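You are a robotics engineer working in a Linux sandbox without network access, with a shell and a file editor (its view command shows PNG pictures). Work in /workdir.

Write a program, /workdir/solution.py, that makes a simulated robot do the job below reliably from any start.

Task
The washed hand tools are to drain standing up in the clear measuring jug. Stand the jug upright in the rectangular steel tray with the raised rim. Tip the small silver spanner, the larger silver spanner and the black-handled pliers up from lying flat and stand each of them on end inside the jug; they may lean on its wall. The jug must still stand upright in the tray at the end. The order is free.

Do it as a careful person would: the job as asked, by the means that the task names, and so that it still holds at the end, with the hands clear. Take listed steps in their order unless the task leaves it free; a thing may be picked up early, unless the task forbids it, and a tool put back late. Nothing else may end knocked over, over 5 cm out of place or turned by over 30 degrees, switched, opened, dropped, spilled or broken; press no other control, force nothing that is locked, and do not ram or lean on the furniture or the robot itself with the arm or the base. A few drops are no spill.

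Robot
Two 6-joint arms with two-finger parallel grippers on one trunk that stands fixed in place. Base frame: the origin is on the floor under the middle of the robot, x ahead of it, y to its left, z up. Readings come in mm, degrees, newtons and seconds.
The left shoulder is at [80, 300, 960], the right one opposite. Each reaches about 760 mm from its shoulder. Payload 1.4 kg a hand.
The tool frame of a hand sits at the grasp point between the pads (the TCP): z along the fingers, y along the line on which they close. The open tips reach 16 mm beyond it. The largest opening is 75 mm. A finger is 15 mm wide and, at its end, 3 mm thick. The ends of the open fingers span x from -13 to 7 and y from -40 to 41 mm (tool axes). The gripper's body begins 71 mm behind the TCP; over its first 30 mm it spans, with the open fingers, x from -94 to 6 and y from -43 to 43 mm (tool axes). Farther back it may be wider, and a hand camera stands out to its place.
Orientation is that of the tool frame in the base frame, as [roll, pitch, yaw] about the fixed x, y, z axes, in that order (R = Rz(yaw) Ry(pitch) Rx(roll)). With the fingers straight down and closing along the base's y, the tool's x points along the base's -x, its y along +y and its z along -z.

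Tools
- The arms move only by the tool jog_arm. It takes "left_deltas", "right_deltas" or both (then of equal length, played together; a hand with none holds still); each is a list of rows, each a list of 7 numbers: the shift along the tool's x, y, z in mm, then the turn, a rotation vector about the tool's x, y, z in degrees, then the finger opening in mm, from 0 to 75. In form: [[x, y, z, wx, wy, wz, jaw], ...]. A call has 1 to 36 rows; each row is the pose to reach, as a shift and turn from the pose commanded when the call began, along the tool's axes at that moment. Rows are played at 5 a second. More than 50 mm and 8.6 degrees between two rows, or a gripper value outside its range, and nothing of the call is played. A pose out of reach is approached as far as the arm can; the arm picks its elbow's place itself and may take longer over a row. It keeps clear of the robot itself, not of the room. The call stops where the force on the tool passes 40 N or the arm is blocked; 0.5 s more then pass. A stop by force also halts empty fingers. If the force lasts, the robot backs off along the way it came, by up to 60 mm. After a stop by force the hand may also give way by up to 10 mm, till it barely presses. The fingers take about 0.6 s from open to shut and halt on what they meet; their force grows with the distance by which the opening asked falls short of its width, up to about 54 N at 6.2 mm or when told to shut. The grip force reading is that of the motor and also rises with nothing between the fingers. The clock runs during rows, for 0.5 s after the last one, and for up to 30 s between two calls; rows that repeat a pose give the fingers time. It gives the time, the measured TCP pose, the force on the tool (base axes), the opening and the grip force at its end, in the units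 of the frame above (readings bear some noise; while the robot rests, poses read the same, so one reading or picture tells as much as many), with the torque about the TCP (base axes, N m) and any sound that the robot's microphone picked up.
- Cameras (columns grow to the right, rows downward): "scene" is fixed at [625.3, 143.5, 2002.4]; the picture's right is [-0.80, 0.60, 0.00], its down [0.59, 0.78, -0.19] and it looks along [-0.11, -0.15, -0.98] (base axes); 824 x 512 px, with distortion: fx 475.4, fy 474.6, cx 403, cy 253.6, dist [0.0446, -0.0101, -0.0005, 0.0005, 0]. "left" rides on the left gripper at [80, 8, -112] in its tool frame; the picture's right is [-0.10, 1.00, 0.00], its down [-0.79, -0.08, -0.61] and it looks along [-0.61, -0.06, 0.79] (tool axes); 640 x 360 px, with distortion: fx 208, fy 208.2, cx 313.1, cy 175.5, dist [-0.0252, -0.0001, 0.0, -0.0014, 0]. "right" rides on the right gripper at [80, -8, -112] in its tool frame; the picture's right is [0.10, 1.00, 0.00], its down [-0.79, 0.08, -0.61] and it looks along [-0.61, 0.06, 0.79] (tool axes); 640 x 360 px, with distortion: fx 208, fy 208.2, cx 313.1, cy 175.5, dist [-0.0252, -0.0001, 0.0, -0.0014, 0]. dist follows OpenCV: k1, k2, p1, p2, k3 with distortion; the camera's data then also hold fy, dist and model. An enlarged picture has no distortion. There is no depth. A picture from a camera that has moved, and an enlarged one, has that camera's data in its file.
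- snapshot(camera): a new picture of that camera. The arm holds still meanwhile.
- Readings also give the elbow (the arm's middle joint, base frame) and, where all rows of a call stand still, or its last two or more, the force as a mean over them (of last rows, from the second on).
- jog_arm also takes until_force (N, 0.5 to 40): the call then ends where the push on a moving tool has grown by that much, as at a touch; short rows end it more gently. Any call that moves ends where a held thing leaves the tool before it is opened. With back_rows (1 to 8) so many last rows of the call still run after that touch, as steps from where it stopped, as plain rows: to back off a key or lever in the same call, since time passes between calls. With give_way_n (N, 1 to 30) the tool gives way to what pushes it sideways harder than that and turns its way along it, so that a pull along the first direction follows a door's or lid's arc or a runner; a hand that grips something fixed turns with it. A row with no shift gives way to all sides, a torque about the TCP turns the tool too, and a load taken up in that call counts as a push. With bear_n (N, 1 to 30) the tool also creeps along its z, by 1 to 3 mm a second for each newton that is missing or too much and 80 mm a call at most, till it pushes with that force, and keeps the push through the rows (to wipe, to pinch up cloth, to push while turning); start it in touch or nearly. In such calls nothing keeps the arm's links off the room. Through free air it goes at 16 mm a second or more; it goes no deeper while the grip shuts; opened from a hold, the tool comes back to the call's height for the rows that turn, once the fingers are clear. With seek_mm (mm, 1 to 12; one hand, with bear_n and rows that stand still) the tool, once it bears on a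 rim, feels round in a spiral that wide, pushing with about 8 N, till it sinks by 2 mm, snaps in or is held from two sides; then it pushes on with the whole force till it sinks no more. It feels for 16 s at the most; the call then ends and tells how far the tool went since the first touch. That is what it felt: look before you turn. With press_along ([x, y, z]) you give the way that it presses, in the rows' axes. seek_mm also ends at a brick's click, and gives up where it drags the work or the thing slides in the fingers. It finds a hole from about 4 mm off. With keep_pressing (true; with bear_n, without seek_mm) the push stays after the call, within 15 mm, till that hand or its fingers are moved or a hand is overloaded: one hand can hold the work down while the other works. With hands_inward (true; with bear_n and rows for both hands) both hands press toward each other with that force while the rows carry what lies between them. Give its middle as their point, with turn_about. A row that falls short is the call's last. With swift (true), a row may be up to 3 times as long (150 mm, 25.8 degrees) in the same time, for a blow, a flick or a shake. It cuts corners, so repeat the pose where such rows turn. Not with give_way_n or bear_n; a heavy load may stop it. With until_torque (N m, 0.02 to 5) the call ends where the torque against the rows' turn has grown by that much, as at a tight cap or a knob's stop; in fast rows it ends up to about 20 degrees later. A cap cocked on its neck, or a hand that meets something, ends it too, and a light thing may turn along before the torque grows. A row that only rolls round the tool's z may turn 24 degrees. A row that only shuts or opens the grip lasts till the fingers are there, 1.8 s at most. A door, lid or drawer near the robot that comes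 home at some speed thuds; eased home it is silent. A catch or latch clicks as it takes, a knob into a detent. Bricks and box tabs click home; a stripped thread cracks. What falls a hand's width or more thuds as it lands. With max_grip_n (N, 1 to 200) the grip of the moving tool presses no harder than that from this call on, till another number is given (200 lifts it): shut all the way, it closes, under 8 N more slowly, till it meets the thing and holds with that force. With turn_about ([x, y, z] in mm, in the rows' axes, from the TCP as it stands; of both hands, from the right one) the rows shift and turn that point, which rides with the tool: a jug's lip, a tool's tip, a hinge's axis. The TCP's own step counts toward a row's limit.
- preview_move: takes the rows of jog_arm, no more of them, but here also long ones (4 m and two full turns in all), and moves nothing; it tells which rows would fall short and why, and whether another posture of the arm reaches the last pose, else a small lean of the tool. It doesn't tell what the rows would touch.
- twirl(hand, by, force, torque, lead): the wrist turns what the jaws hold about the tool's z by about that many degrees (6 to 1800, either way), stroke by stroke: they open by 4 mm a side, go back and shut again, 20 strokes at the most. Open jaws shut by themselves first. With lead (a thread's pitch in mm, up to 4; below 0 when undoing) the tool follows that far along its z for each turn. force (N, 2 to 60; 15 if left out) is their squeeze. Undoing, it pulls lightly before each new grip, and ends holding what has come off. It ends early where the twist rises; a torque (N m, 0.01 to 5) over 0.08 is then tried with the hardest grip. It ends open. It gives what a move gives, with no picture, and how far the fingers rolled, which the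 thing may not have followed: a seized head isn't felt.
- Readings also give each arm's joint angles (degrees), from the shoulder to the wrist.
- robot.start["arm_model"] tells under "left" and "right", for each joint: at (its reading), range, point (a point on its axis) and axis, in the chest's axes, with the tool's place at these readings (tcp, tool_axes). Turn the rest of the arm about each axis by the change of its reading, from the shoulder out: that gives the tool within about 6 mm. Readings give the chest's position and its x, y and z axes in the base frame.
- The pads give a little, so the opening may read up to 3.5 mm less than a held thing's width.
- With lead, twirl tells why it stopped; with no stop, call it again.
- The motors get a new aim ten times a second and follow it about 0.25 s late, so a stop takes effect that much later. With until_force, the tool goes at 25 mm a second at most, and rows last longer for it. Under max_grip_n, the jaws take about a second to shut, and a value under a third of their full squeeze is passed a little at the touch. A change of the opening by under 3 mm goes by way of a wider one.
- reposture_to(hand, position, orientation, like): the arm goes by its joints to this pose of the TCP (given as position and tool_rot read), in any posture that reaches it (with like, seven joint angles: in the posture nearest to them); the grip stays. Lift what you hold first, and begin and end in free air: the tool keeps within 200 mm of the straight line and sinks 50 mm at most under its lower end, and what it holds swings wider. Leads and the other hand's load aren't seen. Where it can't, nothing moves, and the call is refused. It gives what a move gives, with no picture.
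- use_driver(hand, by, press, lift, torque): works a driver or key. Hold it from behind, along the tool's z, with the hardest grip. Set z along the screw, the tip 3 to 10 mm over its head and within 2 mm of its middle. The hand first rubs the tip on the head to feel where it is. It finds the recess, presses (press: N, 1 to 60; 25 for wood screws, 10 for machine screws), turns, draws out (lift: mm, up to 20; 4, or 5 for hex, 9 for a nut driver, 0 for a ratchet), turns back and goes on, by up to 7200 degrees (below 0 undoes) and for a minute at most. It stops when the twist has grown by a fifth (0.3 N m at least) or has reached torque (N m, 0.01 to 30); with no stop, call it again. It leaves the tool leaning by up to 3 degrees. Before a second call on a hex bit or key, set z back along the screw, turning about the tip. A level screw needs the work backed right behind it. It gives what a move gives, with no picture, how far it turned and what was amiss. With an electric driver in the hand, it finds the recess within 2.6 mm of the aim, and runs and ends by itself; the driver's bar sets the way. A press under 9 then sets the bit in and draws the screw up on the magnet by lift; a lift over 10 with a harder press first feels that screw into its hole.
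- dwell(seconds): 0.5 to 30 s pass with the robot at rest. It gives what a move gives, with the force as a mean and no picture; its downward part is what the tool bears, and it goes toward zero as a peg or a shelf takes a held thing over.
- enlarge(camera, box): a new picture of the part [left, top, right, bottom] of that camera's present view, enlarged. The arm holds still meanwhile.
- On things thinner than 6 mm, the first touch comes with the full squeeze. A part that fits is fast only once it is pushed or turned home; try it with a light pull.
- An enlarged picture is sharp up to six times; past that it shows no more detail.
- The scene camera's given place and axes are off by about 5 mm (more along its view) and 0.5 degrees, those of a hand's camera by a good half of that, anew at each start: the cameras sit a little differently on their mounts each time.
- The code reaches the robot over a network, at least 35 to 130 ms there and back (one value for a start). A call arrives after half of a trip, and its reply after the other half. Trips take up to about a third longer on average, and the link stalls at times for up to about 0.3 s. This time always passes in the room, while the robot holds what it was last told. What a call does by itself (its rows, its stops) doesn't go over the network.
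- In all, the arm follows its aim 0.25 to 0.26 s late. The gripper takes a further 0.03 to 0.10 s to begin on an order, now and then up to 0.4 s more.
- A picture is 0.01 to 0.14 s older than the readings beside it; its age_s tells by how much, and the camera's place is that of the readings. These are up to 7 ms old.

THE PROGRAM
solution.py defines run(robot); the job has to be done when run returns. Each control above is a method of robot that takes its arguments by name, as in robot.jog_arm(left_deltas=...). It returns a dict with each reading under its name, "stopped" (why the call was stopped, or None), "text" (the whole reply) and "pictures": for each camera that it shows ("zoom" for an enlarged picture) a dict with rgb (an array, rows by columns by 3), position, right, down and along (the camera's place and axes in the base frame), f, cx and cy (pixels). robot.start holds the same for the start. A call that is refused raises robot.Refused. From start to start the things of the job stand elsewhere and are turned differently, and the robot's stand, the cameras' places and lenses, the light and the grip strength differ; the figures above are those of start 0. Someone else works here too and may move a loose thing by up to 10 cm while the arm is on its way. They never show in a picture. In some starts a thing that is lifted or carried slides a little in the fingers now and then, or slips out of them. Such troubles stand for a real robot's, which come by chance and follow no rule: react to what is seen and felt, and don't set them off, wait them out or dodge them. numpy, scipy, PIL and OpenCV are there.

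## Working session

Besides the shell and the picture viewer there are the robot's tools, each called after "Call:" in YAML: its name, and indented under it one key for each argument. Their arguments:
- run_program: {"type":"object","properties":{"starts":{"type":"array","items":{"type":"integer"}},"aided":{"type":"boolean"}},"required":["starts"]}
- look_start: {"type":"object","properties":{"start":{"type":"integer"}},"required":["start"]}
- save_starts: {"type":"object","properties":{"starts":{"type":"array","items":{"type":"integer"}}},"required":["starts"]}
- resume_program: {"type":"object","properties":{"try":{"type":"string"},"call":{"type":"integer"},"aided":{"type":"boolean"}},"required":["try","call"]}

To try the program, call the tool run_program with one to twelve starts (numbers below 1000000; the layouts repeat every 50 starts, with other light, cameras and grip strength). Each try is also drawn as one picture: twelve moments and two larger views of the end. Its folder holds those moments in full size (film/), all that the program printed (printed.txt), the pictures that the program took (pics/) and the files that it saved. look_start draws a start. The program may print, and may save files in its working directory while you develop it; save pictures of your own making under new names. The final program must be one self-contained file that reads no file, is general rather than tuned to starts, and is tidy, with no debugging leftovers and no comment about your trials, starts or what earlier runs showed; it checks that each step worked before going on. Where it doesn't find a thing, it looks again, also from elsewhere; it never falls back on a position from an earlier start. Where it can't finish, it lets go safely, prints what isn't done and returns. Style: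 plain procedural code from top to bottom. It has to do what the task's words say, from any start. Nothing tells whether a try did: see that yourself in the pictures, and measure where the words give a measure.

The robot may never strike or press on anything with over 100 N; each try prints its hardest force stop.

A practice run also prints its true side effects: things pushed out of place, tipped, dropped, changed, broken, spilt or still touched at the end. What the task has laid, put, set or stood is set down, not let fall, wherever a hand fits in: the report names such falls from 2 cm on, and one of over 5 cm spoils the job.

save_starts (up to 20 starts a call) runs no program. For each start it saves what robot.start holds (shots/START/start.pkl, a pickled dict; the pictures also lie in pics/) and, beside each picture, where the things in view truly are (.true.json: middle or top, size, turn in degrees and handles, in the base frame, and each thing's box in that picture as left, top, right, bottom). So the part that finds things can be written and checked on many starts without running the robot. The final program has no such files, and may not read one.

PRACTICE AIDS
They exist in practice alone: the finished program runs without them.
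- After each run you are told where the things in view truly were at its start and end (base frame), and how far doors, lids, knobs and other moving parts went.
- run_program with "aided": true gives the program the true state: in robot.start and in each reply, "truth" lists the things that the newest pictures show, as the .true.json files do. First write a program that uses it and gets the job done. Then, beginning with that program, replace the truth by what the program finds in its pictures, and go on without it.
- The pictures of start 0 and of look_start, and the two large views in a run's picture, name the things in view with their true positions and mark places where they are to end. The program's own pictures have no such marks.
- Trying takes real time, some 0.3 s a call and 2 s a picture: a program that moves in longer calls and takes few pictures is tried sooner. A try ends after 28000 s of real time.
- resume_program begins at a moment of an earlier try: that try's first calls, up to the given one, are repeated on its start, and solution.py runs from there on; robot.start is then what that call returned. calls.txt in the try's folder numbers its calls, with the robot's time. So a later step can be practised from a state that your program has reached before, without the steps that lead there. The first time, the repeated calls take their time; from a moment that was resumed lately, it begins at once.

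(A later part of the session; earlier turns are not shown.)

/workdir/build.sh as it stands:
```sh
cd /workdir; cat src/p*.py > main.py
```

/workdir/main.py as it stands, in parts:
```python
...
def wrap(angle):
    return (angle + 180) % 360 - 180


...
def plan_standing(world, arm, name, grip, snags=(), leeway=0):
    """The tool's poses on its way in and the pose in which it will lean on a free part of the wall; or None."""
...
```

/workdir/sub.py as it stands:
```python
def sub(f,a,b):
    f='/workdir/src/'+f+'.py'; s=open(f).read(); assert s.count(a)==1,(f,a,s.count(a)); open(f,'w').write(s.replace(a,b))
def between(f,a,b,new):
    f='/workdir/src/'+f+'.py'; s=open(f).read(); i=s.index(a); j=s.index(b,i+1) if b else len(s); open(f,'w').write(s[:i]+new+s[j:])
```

```bash
cd /workdir; awk '/  #133 /,/  #182 /' runs/050_start424/log.txt | sed 's/F\[.*\] w/w/; s/large\[.*//' | cut -c1-150; for f in runs/0{46,49,50}*/log.txt; do echo -n "$(grep -c '^lower_into' $f)/$(grep -c '^SIDE' $f) "; done
```

```text
  #133 t199.4 r n8 err [-1.5 -2.1 0.3] [-0.7 0.1 -0.4] at [ 477.4 -242.7 1076.8] w74.8/75 g0.1 
  #134 dwell 
  #135 snapshot right jug[532,22,976]y172t0z904 small[457,351,903]y-67t1z899 
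WATCH [ 477.4 -242.7 1076.8]
  #136 t204.3 l n16 err [-2.1 1.9 -0. ] [ 0.5 0. -0.1] at [436.7 402.7 961.1] w38.0/38 g0.0 
  #137 snapshot left jug[532,22,976]y172t0z904 small[457,351,903]y-67t1z899 
seen_from_hand(left small spanner {place:[457.4 355.3 292.1],flipped:False,fit:0.81,doubts:0} ([438.9 401. 916.8],.)) -> (0.58,([438.9 396.6 916.8],.)
  #138 t206.8 l n8 err [-0.4 2.9 4.4] [ 0.6 -0.3 0.1] at [438.2 399.5 937. ] w38.0/38 g0.1 
  #139 t207.6 l n1 err [0.4 2.5 3.8] [ 0.6 -0.2 -0.1] at [439.9 395.8 936.7] w38.0/38 g0.0 
  #140 t208.3 l n1 err [0. 2.3 4.1] [ 0.6 -0.3 -0. ] at [439.6 395.6 932.8] w38.0/38 g0.0 
  #141 t209.1 l n1 err [-0.6 2.1 3.8] [ 0.6 -0.4 0. ] at [438.8 395.2 928.3] w38.0/38 g0.1 
  #142 t209.8 l n1 err [-0.  2.2 3.9] [ 0.6 -0.4 0. ] at [439.6 395.6 924.3] w38.0/38 g0.1 
  #143 t210.6 l n1 err [-0.2 2.  4.4] [ 0.6 -0.4 0. ] at [439.3 395.5 921.1] w38.0/38 g0.0 
  #144 t211.4 l n1 err [1.2 2.8 5. ] [ 0.5 -0.4 0. ] at [440.6 396.2 917.6] w38.0/38 g0.3 
  #145 t212.1 l n1 err [1.2 2.9 8.9] [ 0.5 -0.5 0.1] at [440.8 396.7 917.4] w38.0/38 g0.2 
  #146 t212.9 l n1 err [ 0.8 3. 12.6] [ 0. -0.7 0.2] at [440.9 396.8 917.3] w38.0/38 g0.7 
lower_to_touch(left 894.76 11 923.76) -> True [0.0s]
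touch_bench(left ([438.9 396.6 916.8],.)) -> True [0.0s]
  #147 t214.0 l n1 err [-0.7 -0.4 12.8] [-0.7 -1. -0.2] at [439. 393.8 918. ] w11.0/0 g57.3 
  #148 t216.8 l n11 err [-0.5 0.1 -6.7] [-0.8 0.4 -0.3] at [438.9 394. 951.6] w11.0/0 g57.5 
pick_up(left small spanner grip(a18 b0 [-49.3   0.   16.8])) -> None [0.3s]
  #149 t223.4 r n29 err [ 2.5 -0.4 -0.2] [0.2 0. 0.5] at [ 202.4 -530.2 1144.6] w74.8/75 g0.0 
  #150 t226.0 r n10 err [ 0.1 -0.1 1.7] [-0.7 0. -0.1] at [ 157.6 -538.3 1080.8] w74.8/75 g0.1 
  #151 reposture_to 
  #152 t233.2 l n28 err [ 2.  1.9 -6.8] [0.3 1.2 0.1] at [ 542.1 120.7 1236.3] w10.6/0 g58.2 
  #153 t236.9 l n16 err [-0.7 2.2 0.1] [-0.  0.4 0.2] at [ 538.5  28.5 1223.3] w10.6/0 g57.9 
  #154 enlarge scene jug[532,22,976]y172t0z904 small[549,24,1175]y125t88z1104 
refine(pic jug [548.  21.1 172.2]) -> (0.57,[547.9 21.2 171.7]) [0.0s]
still_there(left jug) -> True [0.1s]
  #155 t239.1 l n7 err [-0.2 1.2 2.8] [-0.2 -0.2 0.1] at [ 543.1  24.7 1211.3] w10.4/0 g57.8 
  #156 t241.0 l n7 err [-0.4 1.7 -0.2] [0.1 0.1 0.2] at [ 547.7  22.9 1193.9] w10.4/0 g58.9 
  #157 t243.0 l n7 err [ 2.  -0.7 -11.3] [0.9 1.5 0.1] at [ 548.2  21.5 1168. ] w10.3/0 g58.0 
  #158 t245.0 l n7 err [-1.3 2.  0.3] [0. 0.1 0. ] at [ 549.9  20.9 1163.6] w10.3/0 g58.2 
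  #159 t246.9 l n7 err [-0.9 1.1 2.3] [-0. -0.2 0.1] at [ 555.  17.8 1150.4] w10.3/0 g57.8 
  #160 t248.9 l n7 err [-0.7 1.2 -2.1] [0.3 0.3 0. ] at [ 559.  15. 1130.7] w10.3/0 g58.0 
  #161 t250.9 l n7 err [ 1.6 -0.1 -12. ] [1. 1.5 0.1] at [ 560.2  15.4 1105.5] w10.3/0 g57.8 
  #162 t252.8 l n7 err [-0.3 1.6 0.9] [-0. -0.2 0.1] at [ 562.9  13.3 1101.3] w10.3/0 g58.4 
  #163 t254.6 l n6 err [ 0.3 -0.2 -10.1] [ 1.  1.4 -0. ] at [ 562.1  13. 1075.8] w10.3/0 g57.8 
  #164 t256.6 l n7 err [-1.5 1.5 2.7] [-0.1 -0.2 -0.1] at [ 564.7  11.5 1072. ] w10.3/0 g58.2 
  #165 t258.5 l n7 err [-1.5 1.4 2.3] [-0.1 -0.4 -0.1] at [ 569.2  9.9 1054.8] w10.3/0 g58.2 
  #166 t260.3 l n6 err [ -0.8  0.6 -11.1] [ 1.  1.4 -0.1] at [ 568.4  9.3 1026.7] w10.3/0 g57.6 
  #167 t261.0 l n1 err [ 0.2 -0.3 -11.2] [ 1.  1.4 -0.1] at [ 569.4  8.7 1021.9] w10.3/0 g57.6 
  #168 t261.8 l n1 err [ 0.2 -0.2 -7.1] [ 0.8 1.1 -0.1] at [ 569.4  8.6 1021.2] w10.3/0 g58.3 
  #169 t262.6 l n1 err [ 1.5 -0.5 -3.2] [ 0.4 0.5 -0.1] at [ 570.5  8. 1021.3] w10.3/0 g58.5 
  #170 t263.3 l n1 err [ 0.4 -1.3 1.1] [ 0.2 0.1 -0.1] at [ 570.1  7.4 1021.6] w10.3/0 g58.2 
  #171 t264.1 l n1 err [ 0.2 -1.1 4.9] [-0. -0.2 -0.2] at [ 569.8  7.2 1021.8] w10.4/0 g57.6 
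  #172 t264.8 l n1 err [ 0.8 -1.2 8.9] [-0.3 -0.6 -0.1] at [ 570.9  7.8 1021.5] w10.4/0 g58.1 
lower_to_touch(left 992.62 7) -> True [0.0s]
lower_into_jug(left ..) -> -1.14 [0.1s]
  #173 t265.8 l n1 err [-0.2 -0.9 4.3] [-0. -0.3 -0.1] at [ 569.4  7.8 1017.2] w24.3/24 g0.1 
  #174 t266.6 l n1 err [-0.6 -0.8 3.7] [-0.1 -0.5 -0.1] at [ 569.2  7.9 1025.8] w24.3/24 g0.1 
  #175 t268.9 l n9 err [ 3.1 -1.1 -5.1] [ 0.2 0.2 -0.1] at [ 554.6  17.6 1036.4] w24.3/24 g0.1 
  #176 t271.7 l n11 err [ 1.7 -0.8 -6.8] [ 0.6 0.9 -0.1] at [ 553.8  18.6 1115.2] w24.3/24 g0.0 
stand_in_jug(left small spanner grip(a18 b0 [-49.3   0.   16.8]) {arm:right,empty:pic,heading:15.25}) -> None [0.5s]
  #177 t278.3 l n30 err [ 2.6 1.2 -0.1] [ 0.3 -0. -0.3] at [ 167.7 540.8 1078.8] w24.3/24 g0.0 
  #178 reposture_to 
  #179 enlarge scene jug[531,22,976]y172t0z904 small[552,22,961]y150t49z904 
  #180 enlarge scene jug[531,22,976]y172t0z904 small[552,22,961]y150t49z904 
refine(pic small spanner [374. -76. 282.] True) -> (0.41,[375.3 -75.2 282.5]) [0.1s]
  #181 enlarge scene jug[531,22,976]y172t0z904 small[552,22,961]y150t49z904 
refine(pic small spanner [374. -76. 282.] False) -> (0.40,[375.4 -76.7 282.1]) [0.0s]
  #182 enlarge scene jug[531,22,976]y172t0z904 small[552,22,961]y150t49z904 
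3/3 3/3 3/3 3/4 3/3 3/4 3/3 3/3 3/3 2/2 3/3 3/3 3/3 3/3 3/3 3/3 3/3 3/3 3/3 
```

```bash
cd /workdir; ls; wc -l src/*; grep -n "watch" src/p7* src/p8* src/p9* | head -60
```

```text
__pycache__
build.sh
collect.py
dev.py
dev_solution.py
devwrap.py
exp_open.txt
exp_rake.py
exp_release.py
fit1.py
fit2.py
fit3.py
hi.py
keep
kin.py
lg.py
main.py
manh.py
models.py
mv.py
pics
runs
shots
solution.py
src
src_v1
src_v2
src_v3
src_v4
src_v5
src_v6
src_v7
src_v8
start0
sub.py
summ.py
t_20.py
t_318.py
t_318b.py
t_after.py
t_alt.py
t_cal.py
t_cal2.py
t_cal3.py
t_cross.py
t_cross2.py
t_cross3.py
t_droop.py
t_edge.py
t_edge2.py
t_find.py
t_fp.py
t_hang.py
t_hang2.py
t_hang3.py
t_hang4.py
t_hang5.py
t_hang6.py
t_hang7.py
t_held.py
t_held2.py
t_jt.py
t_jug.py
t_jug2.py
t_jugfalse.py
t_jugglob.py
t_jugprof.py
t_jugscale.py
t_jugset.py
t_jugset_util.py
t_jugvar.py
t_look.py
t_plan.py
t_rake.py
t_rank.py
t_ranks.py
t_reach.py
t_replay.py
t_rk3.py
t_seq.py
t_side.py
t_slips.py
t_stress.py
t_stress2.py
t_stress2s.py
t_tilts.py
t_tools.py
t_toolscale.py
t_touch.py
t_up.py
  185 src/p1.py
  146 src/p2.py
  176 src/p3.py
  247 src/p4.py
  299 src/p5.py
  120 src/p6.py
  274 src/p7.py
  187 src/p8.py
  100 src/p9.py
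 1734 total
src/p8.py:96:def start_watching(robot, world, arm, name, grip):
src/p8.py:97:    """Places the free hand to watch the jug from the side; gives that arm, its picture and the heading, or None."""
src/p8.py:98:    watcher = next(other for other in world["arms"].values() if other is not arm)
src/p8.py:103:    pose = side_viewpoint(world, watcher, heading, chain(on_bench(world["things"][name]["place"]), grip["pose"])[0])
src/p8.py:104:    if pose is None or not travel(robot, world, watcher, pose, BENCH + 80, opening=75):
src/p8.py:105:        park(robot, world, watcher)
src/p8.py:108:    return {"arm": watcher, "empty": placed_picture(robot, watcher), "heading": heading}
src/p8.py:115:def watched_grip(robot, world, arm, name, grip, held, watch):
src/p8.py:116:    """The grip as the watching hand sees it, where the tool has turned in the fingers; else the one held so far."""
src/p8.py:117:    if watch is None:
src/p8.py:119:    picture = placed_picture(robot, watch["arm"])
src/p8.py:120:    fit, seen = hanging_grip(watch["empty"], picture, arm, name, world["things"][name], grip)
src/p8.py:125:def stand_in_jug(robot, world, arm, name, grip, watch):
src/p8.py:135:        if watch and abs(wrap(azimuth(path[0][1][:, 2]) - watch["heading"])) > 40:
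src/p8.py:136:            park(robot, world, watch["arm"])
src/p8.py:137:            watch = None
src/p8.py:143:        planned, held = held, watched_grip(robot, world, arm, name, grip, held, watch)
src/p8.py:157:        held = watched_grip(robot, world, arm, name, grip, held, watch)
src/p8.py:167:    watch = start_watching(robot, world, arm, name, grip)
src/p8.py:171:    trouble = stand_in_jug(robot, world, arm, name, grip, watch)
```

```bash
cd /workdir; cat src/p7.py src/p8.py src/p9.py
```

```text
# ---------------------------------------------------------------- planning for the tools

ENDS = {"small spanner": [(-70.5, 0), (71, 0)], "large spanner": [(-87, 0), (87, 0)], "pliers": [(-90, 12), (87, 0)]}
# Places to grip a tool: x, y, the direction toward the end that is to go down, and a merit.
END_GRIPS = {"small spanner": [(-45, 0, 0, 0), (41, 0, 180, -0.5), (-61, 0, 0, -3), (60, 0, 180, -5)],
             "large spanner": [(-55, 0, 0, 0), (49, 0, 180, 0)],
             "pliers": [(-62, 38.2, -4, 0), (-62, -18, -4, 0)]}
OTHER_GRIPS = {"small spanner": [(x, 0, 0, -abs(x) / 25) for x in (-45, -22, 0, 22, 41)],
               "large spanner": [(x, 0, 0, -abs(x) / 25) for x in (-55, -28, 0, 25, 49)],
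               "pliers": [(-40, 32.8, -20, 0), (-40, -17.7, 4, 0), (-70, 38.7, 0, -2), (-70, -17.1, -9, -2),
                          (40, 0, 0, -2)]}
GRIP_SECTION = {"small spanner": (11, 4), "large spanner": (15, 5), "pliers": (10, 13)}
BALANCE = {"small spanner": 2, "large spanner": 2, "pliers": -16}
SECTOR = {"small spanner": 60, "large spanner": -60, "pliers": 10}
# A tool whose foot is too near the wall that it leans on slides round; one whose foot is too far from it slides down.
FOOT_AHEAD = {"small spanner": (12, 5, -4, -16), "large spanner": (18, 8, -4, -16), "pliers": (18, 8, -4, -16)}
MOST_LEAN = {"small spanner": 25, "large spanner": 35, "pliers": 35}
OPENING, HOVER = 38.0, 45.0
# Ways to rake ever farther tools: the gap behind the tool, whether the fingers ride on it, and their leans.
RAKE_PASSES = [(11, False, (20, 28, 35, 42, 48)), (6, False, (20, 28, 35, 42, 48)),
               (3, True, (42, 48, 52, 56, 60)), (-1, True, (52, 56, 60)), (-5, True, (56, 60))]


def fingertips(opening, back=0):
    """The corners of the fingers' cross-sections so far behind their ends."""
    return np.array([[x, side * (opening / 2 + d), 16 - back]
                     for x in (-5 - 0.92 * back, 6.5) for side in (1, -1) for d in (0, 3 + 0.21 * back)])


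def make_grip(name, flipped, site, tilt, roll):
    """The hand's pose in the tool's frame, the lower fingertip on the bench, and the tool's foot and top."""
    mirror = -1 if flipped else 1
    width, height = GRIP_SECTION[name]
    R = grasp_turn(mirror * site[2], tilt, roll)
    position = np.array([site[0], mirror * site[1], height / 2]) - R @ [0, 0, 14]
    slide = unit(UP - R[:, 1] * R[2, 1])
    position -= slide * apply((position, R), fingertips(width))[:, 2].min() / slide[2]
    top, foot = (np.array([x, mirror * y, height / 2]) for x, y in ENDS[name][::1 if abs(site[2]) < 90 else -1])
    tilt_cost = 0.2 * max(tilt - 8, 0.5 * (8 - tilt)) if name == "pliers" else 0.1 * abs(tilt - 22)
    merit = site[3] - 0.2 * abs(roll) - tilt_cost
    return {"pose": (position, R), "foot": foot, "top": top, "tilt": tilt, "roll": roll, "merit": merit}


def grip_choices(name, flipped, to_stand):
    """All grips on a tool: near an end to stand it up, or anywhere to lay it down elsewhere."""
    rolls = (0, 10, -10, 20, -20) if name == "pliers" else (0,)
    if to_stand:
        sites, tilts, rolls = END_GRIPS[name], (0, 8, 16, 24) if name == "pliers" else (12, 18, 24, 30), rolls[:3]
    else:
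        sites = [(x, y, toward + back, merit) for x, y, toward, merit in OTHER_GRIPS[name] for back in (0, 180)]
        tilts = (-45, -38, -30, -20, -10, 0, 10, 20)
    grips = [make_grip(name, flipped, site, tilt, roll) for site in sites for tilt in tilts for roll in rolls]
    return [grip for grip in grips if apply(grip["pose"], np.vstack([PALM, CAMERA]))[:, 2].min() > 14]


def room_at_bench(world, arm, name, pose, opening):
    """What the joints and the hand have to spare with the fingertips on the bench; not above 0 if they don't fit."""
    spare = min(8, *(slack(arm, shifted(pose, height * UP)) - 1 for height in (-18, 10)))
    if spare <= 0:
        return spare
    points = apply(pose, hand_points(opening))
    inside_edge = apply(pose, fingertips(opening))[:, 0].min() - world["edge"] + world["overhang"]
    return min(spare, clearance(world, points, all_but(name)) - 3, clearance(world, points, ["jug"]) - 15,
               wrist_room(world, arm, pose) - 12, inside_edge / 2)


def ranked_grips(world, arm, name, place, choices):
    """The grips that the hand can take on a tool at this place, as (merit, grip), best first."""
    found = []
    for grip in choices:
        spare = room_at_bench(world, arm, name, chain(on_bench(place), grip["pose"]), OPENING)
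        if spare > 0:
            failures = sum((np.linalg.norm(grip["pose"][0] - failed["pose"][0]) < 12)
                           + 0.7 * (grip["tilt"] == failed["tilt"]) for failed in world["failed grips"][name])
            found.append((spare + grip["merit"] - 3 * failures, grip))
    return sorted(found, key=lambda item: -item[0])


def standing_pose(world, grip, heading, lean, ahead, height):
    """The pose of a tool over the jug's floor, its foot so far ahead of the middle, leaning forward."""
    up = unit(grip["top"] - grip["foot"])
    side = unit(np.cross(up, grip["pose"][1][:, 2]))
    R = rot_z(heading) @ rot_y(lean) @ np.array([np.cross(side, up), side, up])
    foot = on_bench(world["things"]["jug"]["place"])[0] + rot_z(heading) @ [ahead, 0, TRAY_FLOOR + JUG_FLOOR + height]
    return foot - R @ grip["foot"], R


def way_in(world, arm, name, grip, heading, lean, ahead, leeway):
    """The tool's poses from above the jug down to its floor, as upright as the arm allows; or None."""
    points, hand = tool_points(name, world["things"][name]), apply(grip["pose"], hand_points(20))
    poses = []
    for height in range(0, 196, 15):
        while True:
            pose = standing_pose(world, grip, heading, lean, ahead * (1 - height / 195), height)
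            room = clearance(world, apply(pose, points), ["jug"])
            if slack(arm, chain(pose, grip["pose"])) > 1.5 - leeway / 3 and (room > min(height / 4, 18) or lean <= 0):
                break
            lean -= 3
            if lean < -40:
                return None
        if min(room, clearance(world, apply(pose, hand), ["jug"])) < min(3 + height / 6, 14) - leeway:
            return None
        poses.append(pose)
    return poses[::-1]


def crowding(world, points):
    """How much too near these points come to the small spanner in the jug, which is short enough to topple."""
    return max(7 - clearance(world, points, ["small spanner"]), 0) if "small spanner" in world["standing"] else 0


def plan_standing(world, arm, name, grip, snags=(), leeway=0):
    """The tool's poses on its way in and the pose in which it will lean on a free part of the wall; or None."""
    points, hand = tool_points(name, world["things"][name]), apply(grip["pose"], hand_points(32))
    fingers = len(hand) - len(PALM) - len(MOTORS) - len(CAMERA)
    others = [other for other in TOOLS if other != name]
    outward = azimuth(on_bench(world["things"]["jug"]["place"])[0] - arm_base(arm["hand"]))
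    options = []
    for aside in range(-75, 76, 15):
        for ahead in FOOT_AHEAD[name] + ((-28, 28) if leeway else ()):
            poses = {lean: standing_pose(world, grip, outward + aside, lean, ahead, 0)
                     for lean in range(8 - 2 * leeway, 36, 2)}
            resting = next((lean for lean in poses if clearance(world, apply(poses[lean], points), ["jug"]) < 6), 34)
            for lean in range(min(poses), resting, 2):
                spare = min(8, reach_to_spare(arm, chain(poses[lean], grip["pose"])) - 2)
                if spare <= -leeway:
                    continue
                tool, held = apply(poses[lean], points), apply(poses[lean], hand)
                spare = min(spare, clearance(world, held[:fingers], ["jug"]) - 4,
                            clearance(world, held[fingers:], ["jug", "tray"]) - 10)
                if spare > -leeway:
                    swept = np.vstack([tool, held, apply(poses[resting], points)])
                    merit = spare + 0.6 * min(15, clearance(world, swept, others)) - crowding(world, swept)
                    merit -= 0.05 * abs(aside - SECTOR[name]) + 0.2 * resting + 0.5 * (resting - lean)
                    for snag in snags:
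                        merit += 0.3 * min(60, np.linalg.norm(tool - apply(snag, points), axis=1)[[0, -1]].sum())
                    options.append((merit, outward + aside, lean, ahead, poses[resting]))
    for _, heading, lean, ahead, at_rest in sorted(options, key=lambda option: -option[0])[:25]:
        way = way_in(world, arm, name, grip, heading, lean, ahead, leeway)
        if way:
            return way, at_rest
    return None


def standing_cost(world, arm, name, grip):
    """What speaks against standing the tool up with this grip: much lean, or brushing the small spanner."""
    plan = plan_standing(world, arm, name, grip)
    lean = np.degrees(np.arccos(plan[1][1][2] @ unit(grip["top"] - grip["foot"]))) if plan else 90
    if lean >= MOST_LEAN[name]:
        return np.inf
    points = tool_points(name, world["things"][name])
    swept = np.vstack([apply(pose, points) for pose in (*plan[0], plan[1])])
    return 0.3 * max(lean - 18, 0) + 0.6 * crowding(world, swept)


def best_end_grip(world, arm, name, place, choices):
    """The best of these grips for taking the tool from this place to the jug, as (merit, grip)."""
    best = -np.inf, None
    for merit, grip in ranked_grips(world, arm, name, place, choices):
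        if merit > best[0] and "cost" not in grip:
            grip["cost"] = standing_cost(world, arm, name, grip)
        if merit > best[0] and merit - grip["cost"] > best[0]:
            best = merit - grip["cost"], grip
    return best


def plan_pick(world, arm, name, least):
    """A grip of some merit with which to take the tool straight to the jug, or None; one on the tray's rim has none."""
    thing = world["things"][name]
    if clearance(world, apply(on_bench(thing["place"]), tool_points(name, thing)), ["tray"]) < 0:
        return None
    merit, grip = best_end_grip(world, arm, name, thing["place"], grip_choices(name, thing["flipped"], True))
    return grip if merit > least else None


def lies_free(world, name, place, margin):
    points = apply(on_bench(place), tool_points(name, world["things"][name]))
    return (points[:, 0].min() > world["edge"] + 8 and clearance(world, points, all_but(name)) > margin
            and (np.abs(apply(inverse(on_bench(world["things"]["tray"]["place"])), points[0])[:2]) > TRAY_HALF).any())


def plan_laying(world, arm, name, ys, merit_of):
    """A grip, and the nearest free place of some merit, at one of these y, to lay the tool; or None."""
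    thing = world["things"][name]
    choices = grip_choices(name, thing["flipped"], False)
    grips = [grip for _, grip in ranked_grips(world, arm, name, thing["place"], choices)]
    xs = world["edge"] + np.arange(40, 200, 25)
    places = [np.array([x, y, yaw]) for x in xs for y in ys for yaw in range(0, 360, 15)]
    places.sort(key=lambda p: np.linalg.norm(p[:2] - thing["place"][:2]) + abs(wrap(p[2] - thing["place"][2])))
    for least, margin in ((4.5, 20), (1, 12), (-4, 8)):
        for place in places if grips else []:
            if lies_free(world, name, place, margin) and merit_of(place) > least:
                for grip in grips[:12]:
                    if room_at_bench(world, arm, name, chain(on_bench(place), grip["pose"]), OPENING) > 2:
                        return grip, place
    return None


def plan_relay(world, arm, name):
    """A grip, and a place to lay the tool so that the same hand can then take it to the jug; or None."""
    choices = grip_choices(name, world["things"][name]["flipped"], True)
    return plan_laying(world, arm, name, SIDE[arm["hand"]] * np.arange(130, 480, 55),
                       lambda place: best_end_grip(world, arm, name, place, choices)[0])


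def plan_passing(world, arm, other, name):
    """A grip, and a place to lay the tool for the other hand, where that one is nearer to the jug; or None."""
    things = world["things"]
    if things["jug"]["place"][1] * SIDE[other["hand"]] < 0:
        return None
    choices = [grip for grip in grip_choices(name, things[name]["flipped"], False) if not grip["roll"]]

    def merit_of(place):
        return max((merit + 5 for merit, _ in ranked_grips(world, other, name, place, choices)), default=-np.inf)

    return plan_laying(world, arm, name, np.arange(-160, 161, 40), merit_of)


def rake_hands(name, outward, leans):
    """The ways to rake, as (opening, place along the tool, turn of the hand): on two fingertips, then on one."""
    for opening, along in ((75, 0), (55, 0), (55, 14), (55, -14)):
        for lean in (20, 28, 35, 41, 46):
            yield opening, along, grasp_turn(0, -lean, 0)
    for along in (-16, -45, 14, 38) if name == "pliers" else (0, 15, -15, 30, -30, 50, -50, 68, -68):
        for lean in leans:
            for swing, tilt in ((90, 0), (-90, 0), (120, -15), (-120, -15))[:4 if lean < 50 else 2]:
                yield 0, along, rot_z(outward) @ rot_y(-lean) @ grasp_turn(swing, tilt, 0)


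def rake_start(world, name, frame, opening, R, gap, riding):
    """The hand's pose with its tips so far behind the tool, or its nearer handle, on the frame's x axis.

    Riding fingers rest on the tool's far edge, their tips off the bench, and draw it by friction.
    """
    thing, height = world["things"][name], GRIP_SECTION[name][1]
    points = apply(inverse(frame), apply(on_bench(thing["place"]), tool_points(name, thing)))
    across = points[np.abs(points[:, 1]) < opening / 2 + 12, 0]
    behind = across.min() + 5 * riding if opening or np.ptp(across) < (45 if riding else 60) else across.max() - 18
    ends = np.vstack([fingertips(opening, back) for back in range(0, 24, 2)]) @ R.T
    lowest = ends[ends[:, 2].argmin()]
    front = ends[ends[:, 2] < lowest[2] + (2 if riding else height), 0].max()
    return chain(frame, (np.array([behind - gap - front, -ends[:8, 1].mean(), riding * (height - 3) - lowest[2]]), R))


def dragged(place, frame, distance, lever):
    """Where a tool comes to lie when drawn along the frame's x axis; drawn off its middle, it trails round."""
    swing = np.degrees(np.arctan(np.sinh(distance * lever / (50 ** 2 + lever ** 2))))
    middle = rot_z(swing) @ (on_bench(place)[0] - frame[0]) + apply(frame, [distance, 0, 0])
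    return np.r_[middle[:2], place[2] + swing]


def plan_rake(world, arm, name, longest):
    """A stroke that draws a far tool nearer: first pose, shift, opening and the tool's new place; or None."""
    thing = world["things"][name]
    place, choices = thing["place"], grip_choices(name, thing["flipped"], True)
    inward = azimuth(arm_base(arm["hand"]) - on_bench(place)[0])
    side = np.sign(wrap(inward - place[2]))
    for gap, riding, leans in RAKE_PASSES:
        for opening, along, R in rake_hands(name, inward + 180 - place[2] - 90 * side, leans):
            frame = chain(on_bench(place), (np.array([along, 0, 0]), rot_z(90 * side)))
            start, strokes = rake_start(world, name, frame, opening, R, gap, riding), []
            for distance in range(10, longest + 1, 10) if room_at_bench(world, arm, name, start, opening) > 1 else []:
                end = dragged(place, frame, distance, 0 if opening else side * (along - BALANCE[name]))
                shift = (distance + gap) * frame[1][:, 0]
                if (abs(end[2] - place[2]) > 45 or not lies_free(world, name, end, 3 if distance < 30 else 8)
                        or room_at_bench(world, arm, name, shifted(start, shift), opening) <= 0):
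                    break
                merit = max(best_end_grip(world, arm, name, end, choices)[0] - 0.01 * distance, 0.02 * distance - 20)
                strokes.append((merit, (start, shift, opening, end)))
            if len(strokes) > 2:
                return max(strokes[2:], key=lambda stroke: stroke[0])[1]
    return None


# ---------------------------------------------------------------- handling the tools

LEAST_SLIDE = {"small spanner": 9, "large spanner": 9, "pliers": 13}


def hover_over(robot, world, arm, name, pose, opening):
    """Hovers over a pose at a tool and looks; gives the pose as the hand's camera corrects it, or None."""
    thing = world["things"][name]
    if not travel(robot, world, arm, shifted(pose, HOVER * UP), opening=opening):
        return None
    fit, seen = seen_from_hand(robot, arm, name, thing, pose)
    if fit > 0.42:
        return seen
    return pose if doubted_before(thing) else None


def touch_bench(robot, arm, pose):
    """Brings the fingertips down onto the bench at this pose and presses lightly."""
    if not move(robot, arm, shifted(pose, 16 * UP), 8):
        return False
    move_by(robot, arm, -lag(arm) * [1, 1, 0])
    return lower_to_touch(robot, arm, pose[0][2] - 22, 11, pose[0][2] + 7)


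def pick_up(robot, world, arm, name, grip):
    """Takes a tool off the bench, and notes the bench's height as felt; gives what went wrong, or None."""
    planned = chain(on_bench(world["things"][name]["place"]), grip["pose"])
    pose = hover_over(robot, world, arm, name, planned, OPENING)
    if pose is None:
        return f"the {name} did not show under the hand"
    if touch_bench(robot, arm, pose):
        for opening in (26, 18) if grip["roll"] else ():
            move(robot, arm, shifted(aimed_pose(arm), -abs(grip["roll"]) / 10 * UP), opening=opening)
        set_jaws(robot, arm, 0)
    if not holding(arm):
        world["failed grips"][name].append(grip)
        move(robot, arm, shifted(pose, HOVER * UP), 10, OPENING)
        return f"the fingers missed the {name}"
    world["things"][name]["doubts"] = 0
    arm["shift"] = arm["shift"] + (planned[0][2] - hand_pose(arm)[0][2]) * UP
    move_by(robot, arm, 55 * UP, 8)
    return None if holding(arm) else f"the {name} slipped out of the fingers"


def load_of(world, name, grip):
    return name, apply(inverse(grip["pose"]), tool_points(name, world["things"][name]))


def lay_down(robot, world, arm, name, grip, place, held=None):
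    """Lays the tool, taken with the grip and now held so, on the bench; gives what went wrong, or None."""
    pose, load = chain(on_bench(place), grip["pose"]), load_of(world, name, held or grip)
    droop = max(BENCH - apply(pose, load[1])[:, 2].min(), 0)
    arrived = travel(robot, world, arm, shifted(pose, (40 + droop) * UP), load=load)
    arrived = arrived and holding(arm) and touch_bench(robot, arm, pose)
    if not holding(arm):
        return f"the {name} slipped out of the fingers"
    if not arrived:
        return f"the {name} did not get to the new place"
    world["things"][name]["place"] = place
    move_by(robot, arm, 6 * UP)
    set_jaws(robot, arm, 30)
    move(robot, arm, shifted(pose, HOVER * UP), 10)
    return None


def relay(robot, world, arm, name, grip, place):
    """Lays a tool in another place; gives what went wrong, or None."""
    return pick_up(robot, world, arm, name, grip) or lay_down(robot, world, arm, name, grip, place)


def rake(robot, world, arm, name, start, shift, opening, end):
    """Draws a tool toward the robot; gives what went wrong, or None."""
    thing = world["things"][name]
    start = hover_over(robot, world, arm, name, start, opening)
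    if start is None:
        return f"the {name} did not show under the hand"
    if touch_bench(robot, arm, start) and move_by(robot, arm, (lag(arm)[2] - 8) * UP) and move_by(robot, arm, shift, 8):
        move_by(robot, arm, -lag(arm) * [1, 1, 0], 8)
    move_by(robot, arm, HOVER * UP + lag(arm) - 8 * unit(shift), 10)
    park(robot, world, arm)
    picture = zoom_on(robot, world, name, thing["place"])
    if refine(picture, name, thing["place"], thing["flipped"])[0] > 0.8 * thing["fit"]:
        return f"the {name} did not follow the fingers"
    thing["place"] = end
    return None


def lower_into_jug(robot, arm, path):
    """Lowers the held tool along a path till it touches; gives how far above the path's end it stopped."""
    if all(follow(robot, arm, [pose], 8) and lag(arm)[2] < 13 for pose in path[1:-1]):
        move(robot, arm, shifted(path[-1], 10 * UP - lag(arm) * [1, 1, 0]), 6)
        lower_to_touch(robot, arm, path[-1][0][2] - 30, 7)
    return hand_pose(arm)[0][2] - path[-1][0][2]


def start_watching(robot, world, arm, name, grip):
    """Places the free hand to watch the jug from the side; gives that arm, its picture and the heading, or None."""
    watcher = next(other for other in world["arms"].values() if other is not arm)
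    plan = plan_standing(world, arm, name, grip)
    if plan is None:
        return None
    heading = azimuth(chain(plan[0][0], grip["pose"])[1][:, 2])
    pose = side_viewpoint(world, watcher, heading, chain(on_bench(world["things"][name]["place"]), grip["pose"])[0])
    if pose is None or not travel(robot, world, watcher, pose, BENCH + 80, opening=75):
        park(robot, world, watcher)
        return None
    robot.dwell(seconds=0.5)
    return {"arm": watcher, "empty": placed_picture(robot, watcher), "heading": heading}


def foot_in_hand(grip):
    return apply(inverse(grip["pose"]), grip["foot"])


def watched_grip(robot, world, arm, name, grip, held, watch):
    """The grip as the watching hand sees it, where the tool has turned in the fingers; else the one held so far."""
    if watch is None:
        return held
    picture = placed_picture(robot, watch["arm"])
    fit, seen = hanging_grip(watch["empty"], picture, arm, name, world["things"][name], grip)
    slid = np.linalg.norm(foot_in_hand(seen) - foot_in_hand(held)) if fit > 0.18 else 0
    return seen if slid > 21 or (slid > LEAST_SLIDE[name] and plan_standing(world, arm, name, seen)) else held


def stand_in_jug(robot, world, arm, name, grip, watch):
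    """Stands the held tool on the jug's floor and lets go, or else lays it back; gives what went wrong, or None."""
    thing, held, snags, trouble = world["things"][name], grip, [], f"the {name} found no room in the jug"
    for _ in range(7):
        plan = plan_standing(world, arm, name, held, snags) or plan_standing(world, arm, name, held, snags, 4)
        if not plan:
            break
        poses, at_rest = plan
        path = [chain(pose, held["pose"]) for pose in poses]
        thing["pose"] = chain(inverse(on_bench(world["things"]["jug"]["place"])), at_rest)
        if watch and abs(wrap(azimuth(path[0][1][:, 2]) - watch["heading"])) > 40:
            park(robot, world, watch["arm"])
            watch = None
        if not travel(robot, world, arm, path[0], load=load_of(world, name, held)) or not holding(arm):
            break
        if not still_there(robot, world, arm, "jug"):
            trouble = "the jug is no longer where it was seen"
            break
        planned, held = held, watched_grip(robot, world, arm, name, grip, held, watch)
        if held is not planned:
            continue
        short = lower_into_jug(robot, arm, path)
        if not holding(arm):
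            break
        if short < 16 + 7 * len(snags):
            set_jaws(robot, arm, grip_width(arm) + 14)
            move_by(robot, arm, (lag(arm)[2] + 5) * UP)
            move_by(robot, arm, -28 * aimed_pose(arm)[1][:, 2], 6)
            move_by(robot, arm, 80 * UP, 12)
            return None
        snags.append(poses[-1])
        follow(robot, arm, [pose for pose in path[::-1] if pose[0][2] > hand_pose(arm)[0][2]] or path[:1], 10)
        held = watched_grip(robot, world, arm, name, grip, held, watch)
    if not holding(arm):
        return f"the {name} slipped out of the fingers"
    return lay_down(robot, world, arm, name, grip, thing["place"], held) or trouble


def put_in_jug(robot, world, arm, name, grip):
    """Takes a tool from the bench to the jug and sees that it is there; gives what went wrong, or None."""
    thing, jug = world["things"][name], world["things"]["jug"]["place"]
    before = zoom(robot, world, on_bench(jug)[0], 760)
    watch = start_watching(robot, world, arm, name, grip)
    trouble = pick_up(robot, world, arm, name, grip)
    if trouble:
        return trouble
    trouble = stand_in_jug(robot, world, arm, name, grip, watch)
    clear_hands(robot, world)
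    after = zoom(robot, world, on_bench(jug)[0], 760)
    if trouble:
        world["failed grips"][name].append(grip)
        survey(robot, world)
    elif fallen := newly_lying(robot, world, name, before, after):
        world["things"][name] = fallen
        return f"the {name} fell beside the jug"
    if not trouble or name not in world["things"]:
        if change_in_jug(before, after, jug) < 100:
            return trouble or f"the {name} did not show in the jug"
        world["things"].pop(name, None)
        world["standing"][name] = thing
    return trouble


# ---------------------------------------------------------------- the job

MOST_STEPS, MOST_SETBACKS = 44, 10


def nearer_first(arms, thing):
    return sorted(arms.values(), key=lambda arm: -SIDE[arm["hand"]] * thing["place"][1])


def jug_step(robot, world, arms):
    """Takes the jug to the tray; gives whether an arm could try, and what went wrong."""
    if "jug" in world["things"] and "tray" in world["things"]:
        for arm in nearer_first(arms, world["things"]["jug"]):
            plan = plan_jug(world, arm)
            if plan:
                return True, move_jug(robot, world, arm, *plan)
    return False, "the jug or the tray is not seen or is out of reach"


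def plan_tools(world, arms):
    """The next thing to do with a tool, as (action, arm, name, what else the action needs), or None.

    Where a tool lies too crowded for anything else, a finger may brush the other tools or pass the bench's edge.
    """
    lying = [name for name in TOOLS if name in world["things"]]
    for crowded in (False, True):
        for name in [name for name in lying if world["setbacks"][name] < MOST_SETBACKS]:
            heeded = {key: thing for key, thing in world["things"].items() if key == name or key not in TOOLS}
            view = {**world, "things": heeded, "overhang": 25} if crowded else world
            near, far = nearer_first(arms, world["things"][name])
            for arm in (near, far):
                if grip := plan_pick(view, arm, name, -np.inf if crowded else -4.5):
                    return put_in_jug, arm, name, [grip]
            for arm in (near, far):
                if laying := plan_relay(view, arm, name):
                    return relay, arm, name, laying
            if laying := plan_passing(view, near, far, name):
                return relay, near, name, laying
            for arm in (near, far):
                if stroke := plan_rake(view, arm, name, 50 if crowded else 190):
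                    return rake, arm, name, stroke
    return None


def tool_step(robot, world, arms):
    """Stands a tool in the jug or moves it to a better place for that; gives what jug_step gives."""
    plan = plan_tools(world, arms)
    if plan is None:
        return False, "the remaining tools are not seen or are out of reach"
    action, arm, name, details = plan
    trouble = action(robot, world, arm, name, *details)
    world["setbacks"][name] += bool(trouble)
    if trouble and name in world["things"] and world["things"][name]["doubts"] > 1:
        world["empty places"].append(world["things"].pop(name)["place"])
    return True, trouble


def not_done(world):
    open_points = [] if jug_in_tray(world) else ["standing the jug in the tray"]
    return open_points + [f"standing the {name} in the jug" for name in TOOLS if name not in world["standing"]]


def do_job(robot, world, arms):
    first_parking(robot, arms)
    survey(robot, world)
    look_around(robot, world, arms)
    for arm in arms.values():
        if not calibrate_hand(robot, world, arm):
            print(f"The {arm['hand']} hand's place is known only roughly.")
    idle = 0
    for _ in range(MOST_STEPS):
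        if not not_done(world) or idle > 1:
            return
        tried, trouble = (tool_step if jug_in_tray(world) else jug_step)(robot, world, arms)
        idle = 0 if tried else idle + 1
        if trouble:
            print(f"Looking again: {trouble}.")
        if not tried:
            world["empty places"].clear()
        clear_hands(robot, world)
        survey(robot, world)
        if trouble or not jug_in_tray(world):
            look_around(robot, world, arms)


def run(robot):
    world = {"scene": robot.start["pictures"]["scene"], "things": {}, "standing": {}, "empty places": [],
             "edge": 370.0, "edge seen": False, "overhang": 2,
             "failed grips": {name: [] for name in TOOLS}, "setbacks": dict.fromkeys(TOOLS, 0)}
    arms = world["arms"] = {hand: new_arm(hand) for hand in ("right", "left")}
    try:
        do_job(robot, world, arms)
    except robot.Refused as refusal:
        print(f"A move was refused: {refusal}")
        for arm in arms.values():
            let_go(robot, arm)
    for point in not_done(world):
        print(f"Not done: {point}.")
    if not not_done(world):
        print("The jug stands in the tray with all three tools in it.")
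```

```bash
cd /workdir; python - <<'E'
from sub import *
sub('p7','''def plan_standing(world, arm, name, grip, snags=(), leeway=0):
    """The tool's poses on its way in and the pose in which it will lean on a free part of the wall; or None."""
''','''def plan_standing(world, arm, name, grip, snags=(), leeway=0, watch=None):
    """The tool's poses on its way in and the pose in which it will lean on a free part of the wall; or None.

    Headings that leave the watching hand its side view are preferred.
    """
''')
sub('p7','''                    for snag in snags:
                        merit +=''','''                    merit -= 5 if watch and abs(wrap(outward + aside - watch["heading"])) > 36 else 0
                    for snag in snags:
                        merit +=''')
sub('p8','''        plan = plan_standing(world, arm, name, held, snags) or plan_standing(world, arm, name, held, snags, 4)
''','''        plan = (plan_standing(world, arm, name, held, snags, 0, watch)
                or plan_standing(world, arm, name, held, snags, 4, watch))
''')
E
sh build.sh; cat dev_solution.py; cat devwrap.py | head -80; awk 'length>120' main.py
```

```text
import sys
sys.path.insert(0,'/workdir')
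import devwrap, main
devwrap.trace('refine','find_edge','calibrate','calibrate_hand','plan_jug','move_jug','lower_to_touch','survey','plan_pick','plan_relay','plan_passing','plan_rake','pick_up','lay_down','rake','stand_in_jug','touch_bench','seen_from_hand','still_there','change_in_jug','lower_into_jug','put_in_jug','look_around','carry_jug','best_find')
import collect; collect.install()
def run(robot):
    main.run(devwrap.wrap(robot))
"""dev logging around main's functions"""
import sys,time,pickle,builtins,functools
sys.path.insert(0,'/workdir')
import numpy as np, main
np.set_printoptions(precision=1,suppress=True,linewidth=220)
def log(*a):
    with open('log.txt','a') as f: builtins.print(*a,file=f)
def short(x,d=0):
    if isinstance(x,(float,np.floating)): return f'{x:.2f}'
    if isinstance(x,np.ndarray): return str(x).replace('  ',' ') if x.size<=7 else '.'
    if isinstance(x,dict):
        if 'rgb' in x: return 'pic'
        if 'things' in x: return ''
        if 'hand' in x: return x['hand']
        if 'tilt' in x: return f"grip(a{x['tilt']} b{x['roll']} {x['pose'][0]})"
        return '{'+','.join(f'{k}:{short(v)}' for k,v in x.items())+'}'
    if isinstance(x,(tuple,list)): return '('+','.join(short(v) for v in x[:6])+')' if len(x)<7 else '..'
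    if isinstance(x,(str,int,bool,np.bool_,np.integer)) or x is None: return str(x)
    return ''
def trace(*names):
    for n in names:
        if not hasattr(main,n): continue
        def w(*a,_f=getattr(main,n),_n=n,**k):
            t=time.process_time(); r=_f(*a,**k)
            if _n=='calibrate': log('CAL',a[0]['hand'],a[0]['offsets'],a[0]['shift'],short(r)); return r
            log(f'{_n}({" ".join(filter(None,map(short,a)))[:150]}) -> {short(r)[:260]} [{time.process_time()-t:.1f}s]'); return r
        setattr(main,n,w)
def truth(r):
    o={}
    for x in r.get('truth',[]):
        n={'measuring jug':'jug','circlip pliers':'pliers','drying tray':'tray'}.get(x['name'])
        if x['name']=='spanner': n='small' if max(x['size'])<160 else 'large'
        if n and 'centre' in x: o[n]=x
    return o
def tshort(r): return ' '.join(f"{k}{[int(v) for v in x['centre']]}y{x['yaw']:.0f}t{x['tilt']}z{int(x['foot_top_z'][0])}".replace(' ','') for k,x in truth(r).items())
class Robot:
    def __init__(s,r,keep=False): s.r=r; s.start=r.start; s.Refused=r.Refused; s.n=0; s.arms={}; s.pics=[]; s.keep=keep
    def __getattr__(s,name):
        f=getattr(s.r,name)
        def w(**k):
            r=f(**k); s.n+=1; s.last=r
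            if name=='jog_arm':
                h='left' if 'left_deltas' in k else 'right'; rows=k[h+'_deltas']; e=''
                a=s.arms.get(h)
                if a and a['aim'] is not None:
                    row=np.array(rows[-1]); p,R=main.chain(main.forward(h,a['aim']),(row[:3],main.turn(row[3:6])))
                    pm,Rm=np.array(r[h+'_position']),main.Rotation.from_euler('xyz',r[h+'_tool_rot'],degrees=True).as_matrix(); e=f"err {pm-p} {main.turn_vector(Rm@R.T)} at {main.hand_pose({**a,'reply':r})[0]}".replace('  ',' ')
                log(f"  #{s.n} t{r['clock']} {h[0]} n{len(rows)} {e} F{r[h+'_force']} w{r[h+'_grip_width']}/{rows[-1][6]:.0f} g{r[h+'_gripper_force']}",r['stopped'] or '',*[(kk,v) for kk,v in r.items() if 'reach' in kk or 'sound' in kk or 'hear' in kk])
            elif name in('snapshot','enlarge'):
                log(f'  #{s.n} {name} {k.get("camera")}',tshort(r))
            else: log(f'  #{s.n} {name}',r['stopped'] or '')
            return r
        return w
def wrap(robot):
    R=Robot(robot); f=main.new_arm
    def na(h): R.arms[h]=f(h); return R.arms[h]
    main.new_arm=na
    return R
def inhand():
    f=main.stand_in_jug; g=main.lower_into_jug; S={}
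    def report(tag):
        robot,world,arm,name,grip=S['a'][:5]
        main.zoom_on(robot,world,'jug',world['things']['jug']['place']); T=truth(robot.last); k=name.split()[0]
        if k not in T or 'jug' not in T: return
        P=main.chain(main.hand_pose(arm),main.inverse(grip['pose'])); x=T[k]; j=T['jug']; th=world['things'][name]
        jt=np.array(j['centre'])[:2]-14*main.rot_z(j['yaw'])[:2,0]; je=world['things']['jug']['place'][:2]
        c=main.apply(P,[0,(18 if k=='pliers' else 0)*(-1 if th['flipped'] else 1),4]); out=main.hand_pose(arm)[1][:,2]*[1,1,0]; out=main.unit(out)
        e=np.r_[np.array(x['centre'])[:2]-jt-(c[:2]-je),x['centre'][2]-c[2]]
        up=P[1]@main.unit(grip['top']-grip['foot']); lean=np.degrees(np.arcsin(up@out)); tp=np.degrees(np.arccos(P[1][2,2])); tt=180-x['tilt'] if th['flipped'] and k=='pliers' else x['tilt']
        foot=main.apply(P,grip['foot'])
        log(f"INHAND {tag} {k} a{grip['tilt']} b{grip['roll']} x{grip['pose'][0][0]:.0f} F{int(th['flipped'])} lean {lean:.0f} tilt pred {tp:.0f} true {x['tilt']} centre err out {e@out:.0f} side {e@np.cross(main.UP,out):.0f} z {e[2]:.0f} foot {(foot[:2]-je)@out[:2]:.0f} az {main.azimuth(out):.0f}")
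    def f2(*a): S['a']=a; return f(*a)
    def g2(*a):
        report('top'); r=g(*a); report('low'); return r
    main.stand_in_jug=f2; main.lower_into_jug=g2
```

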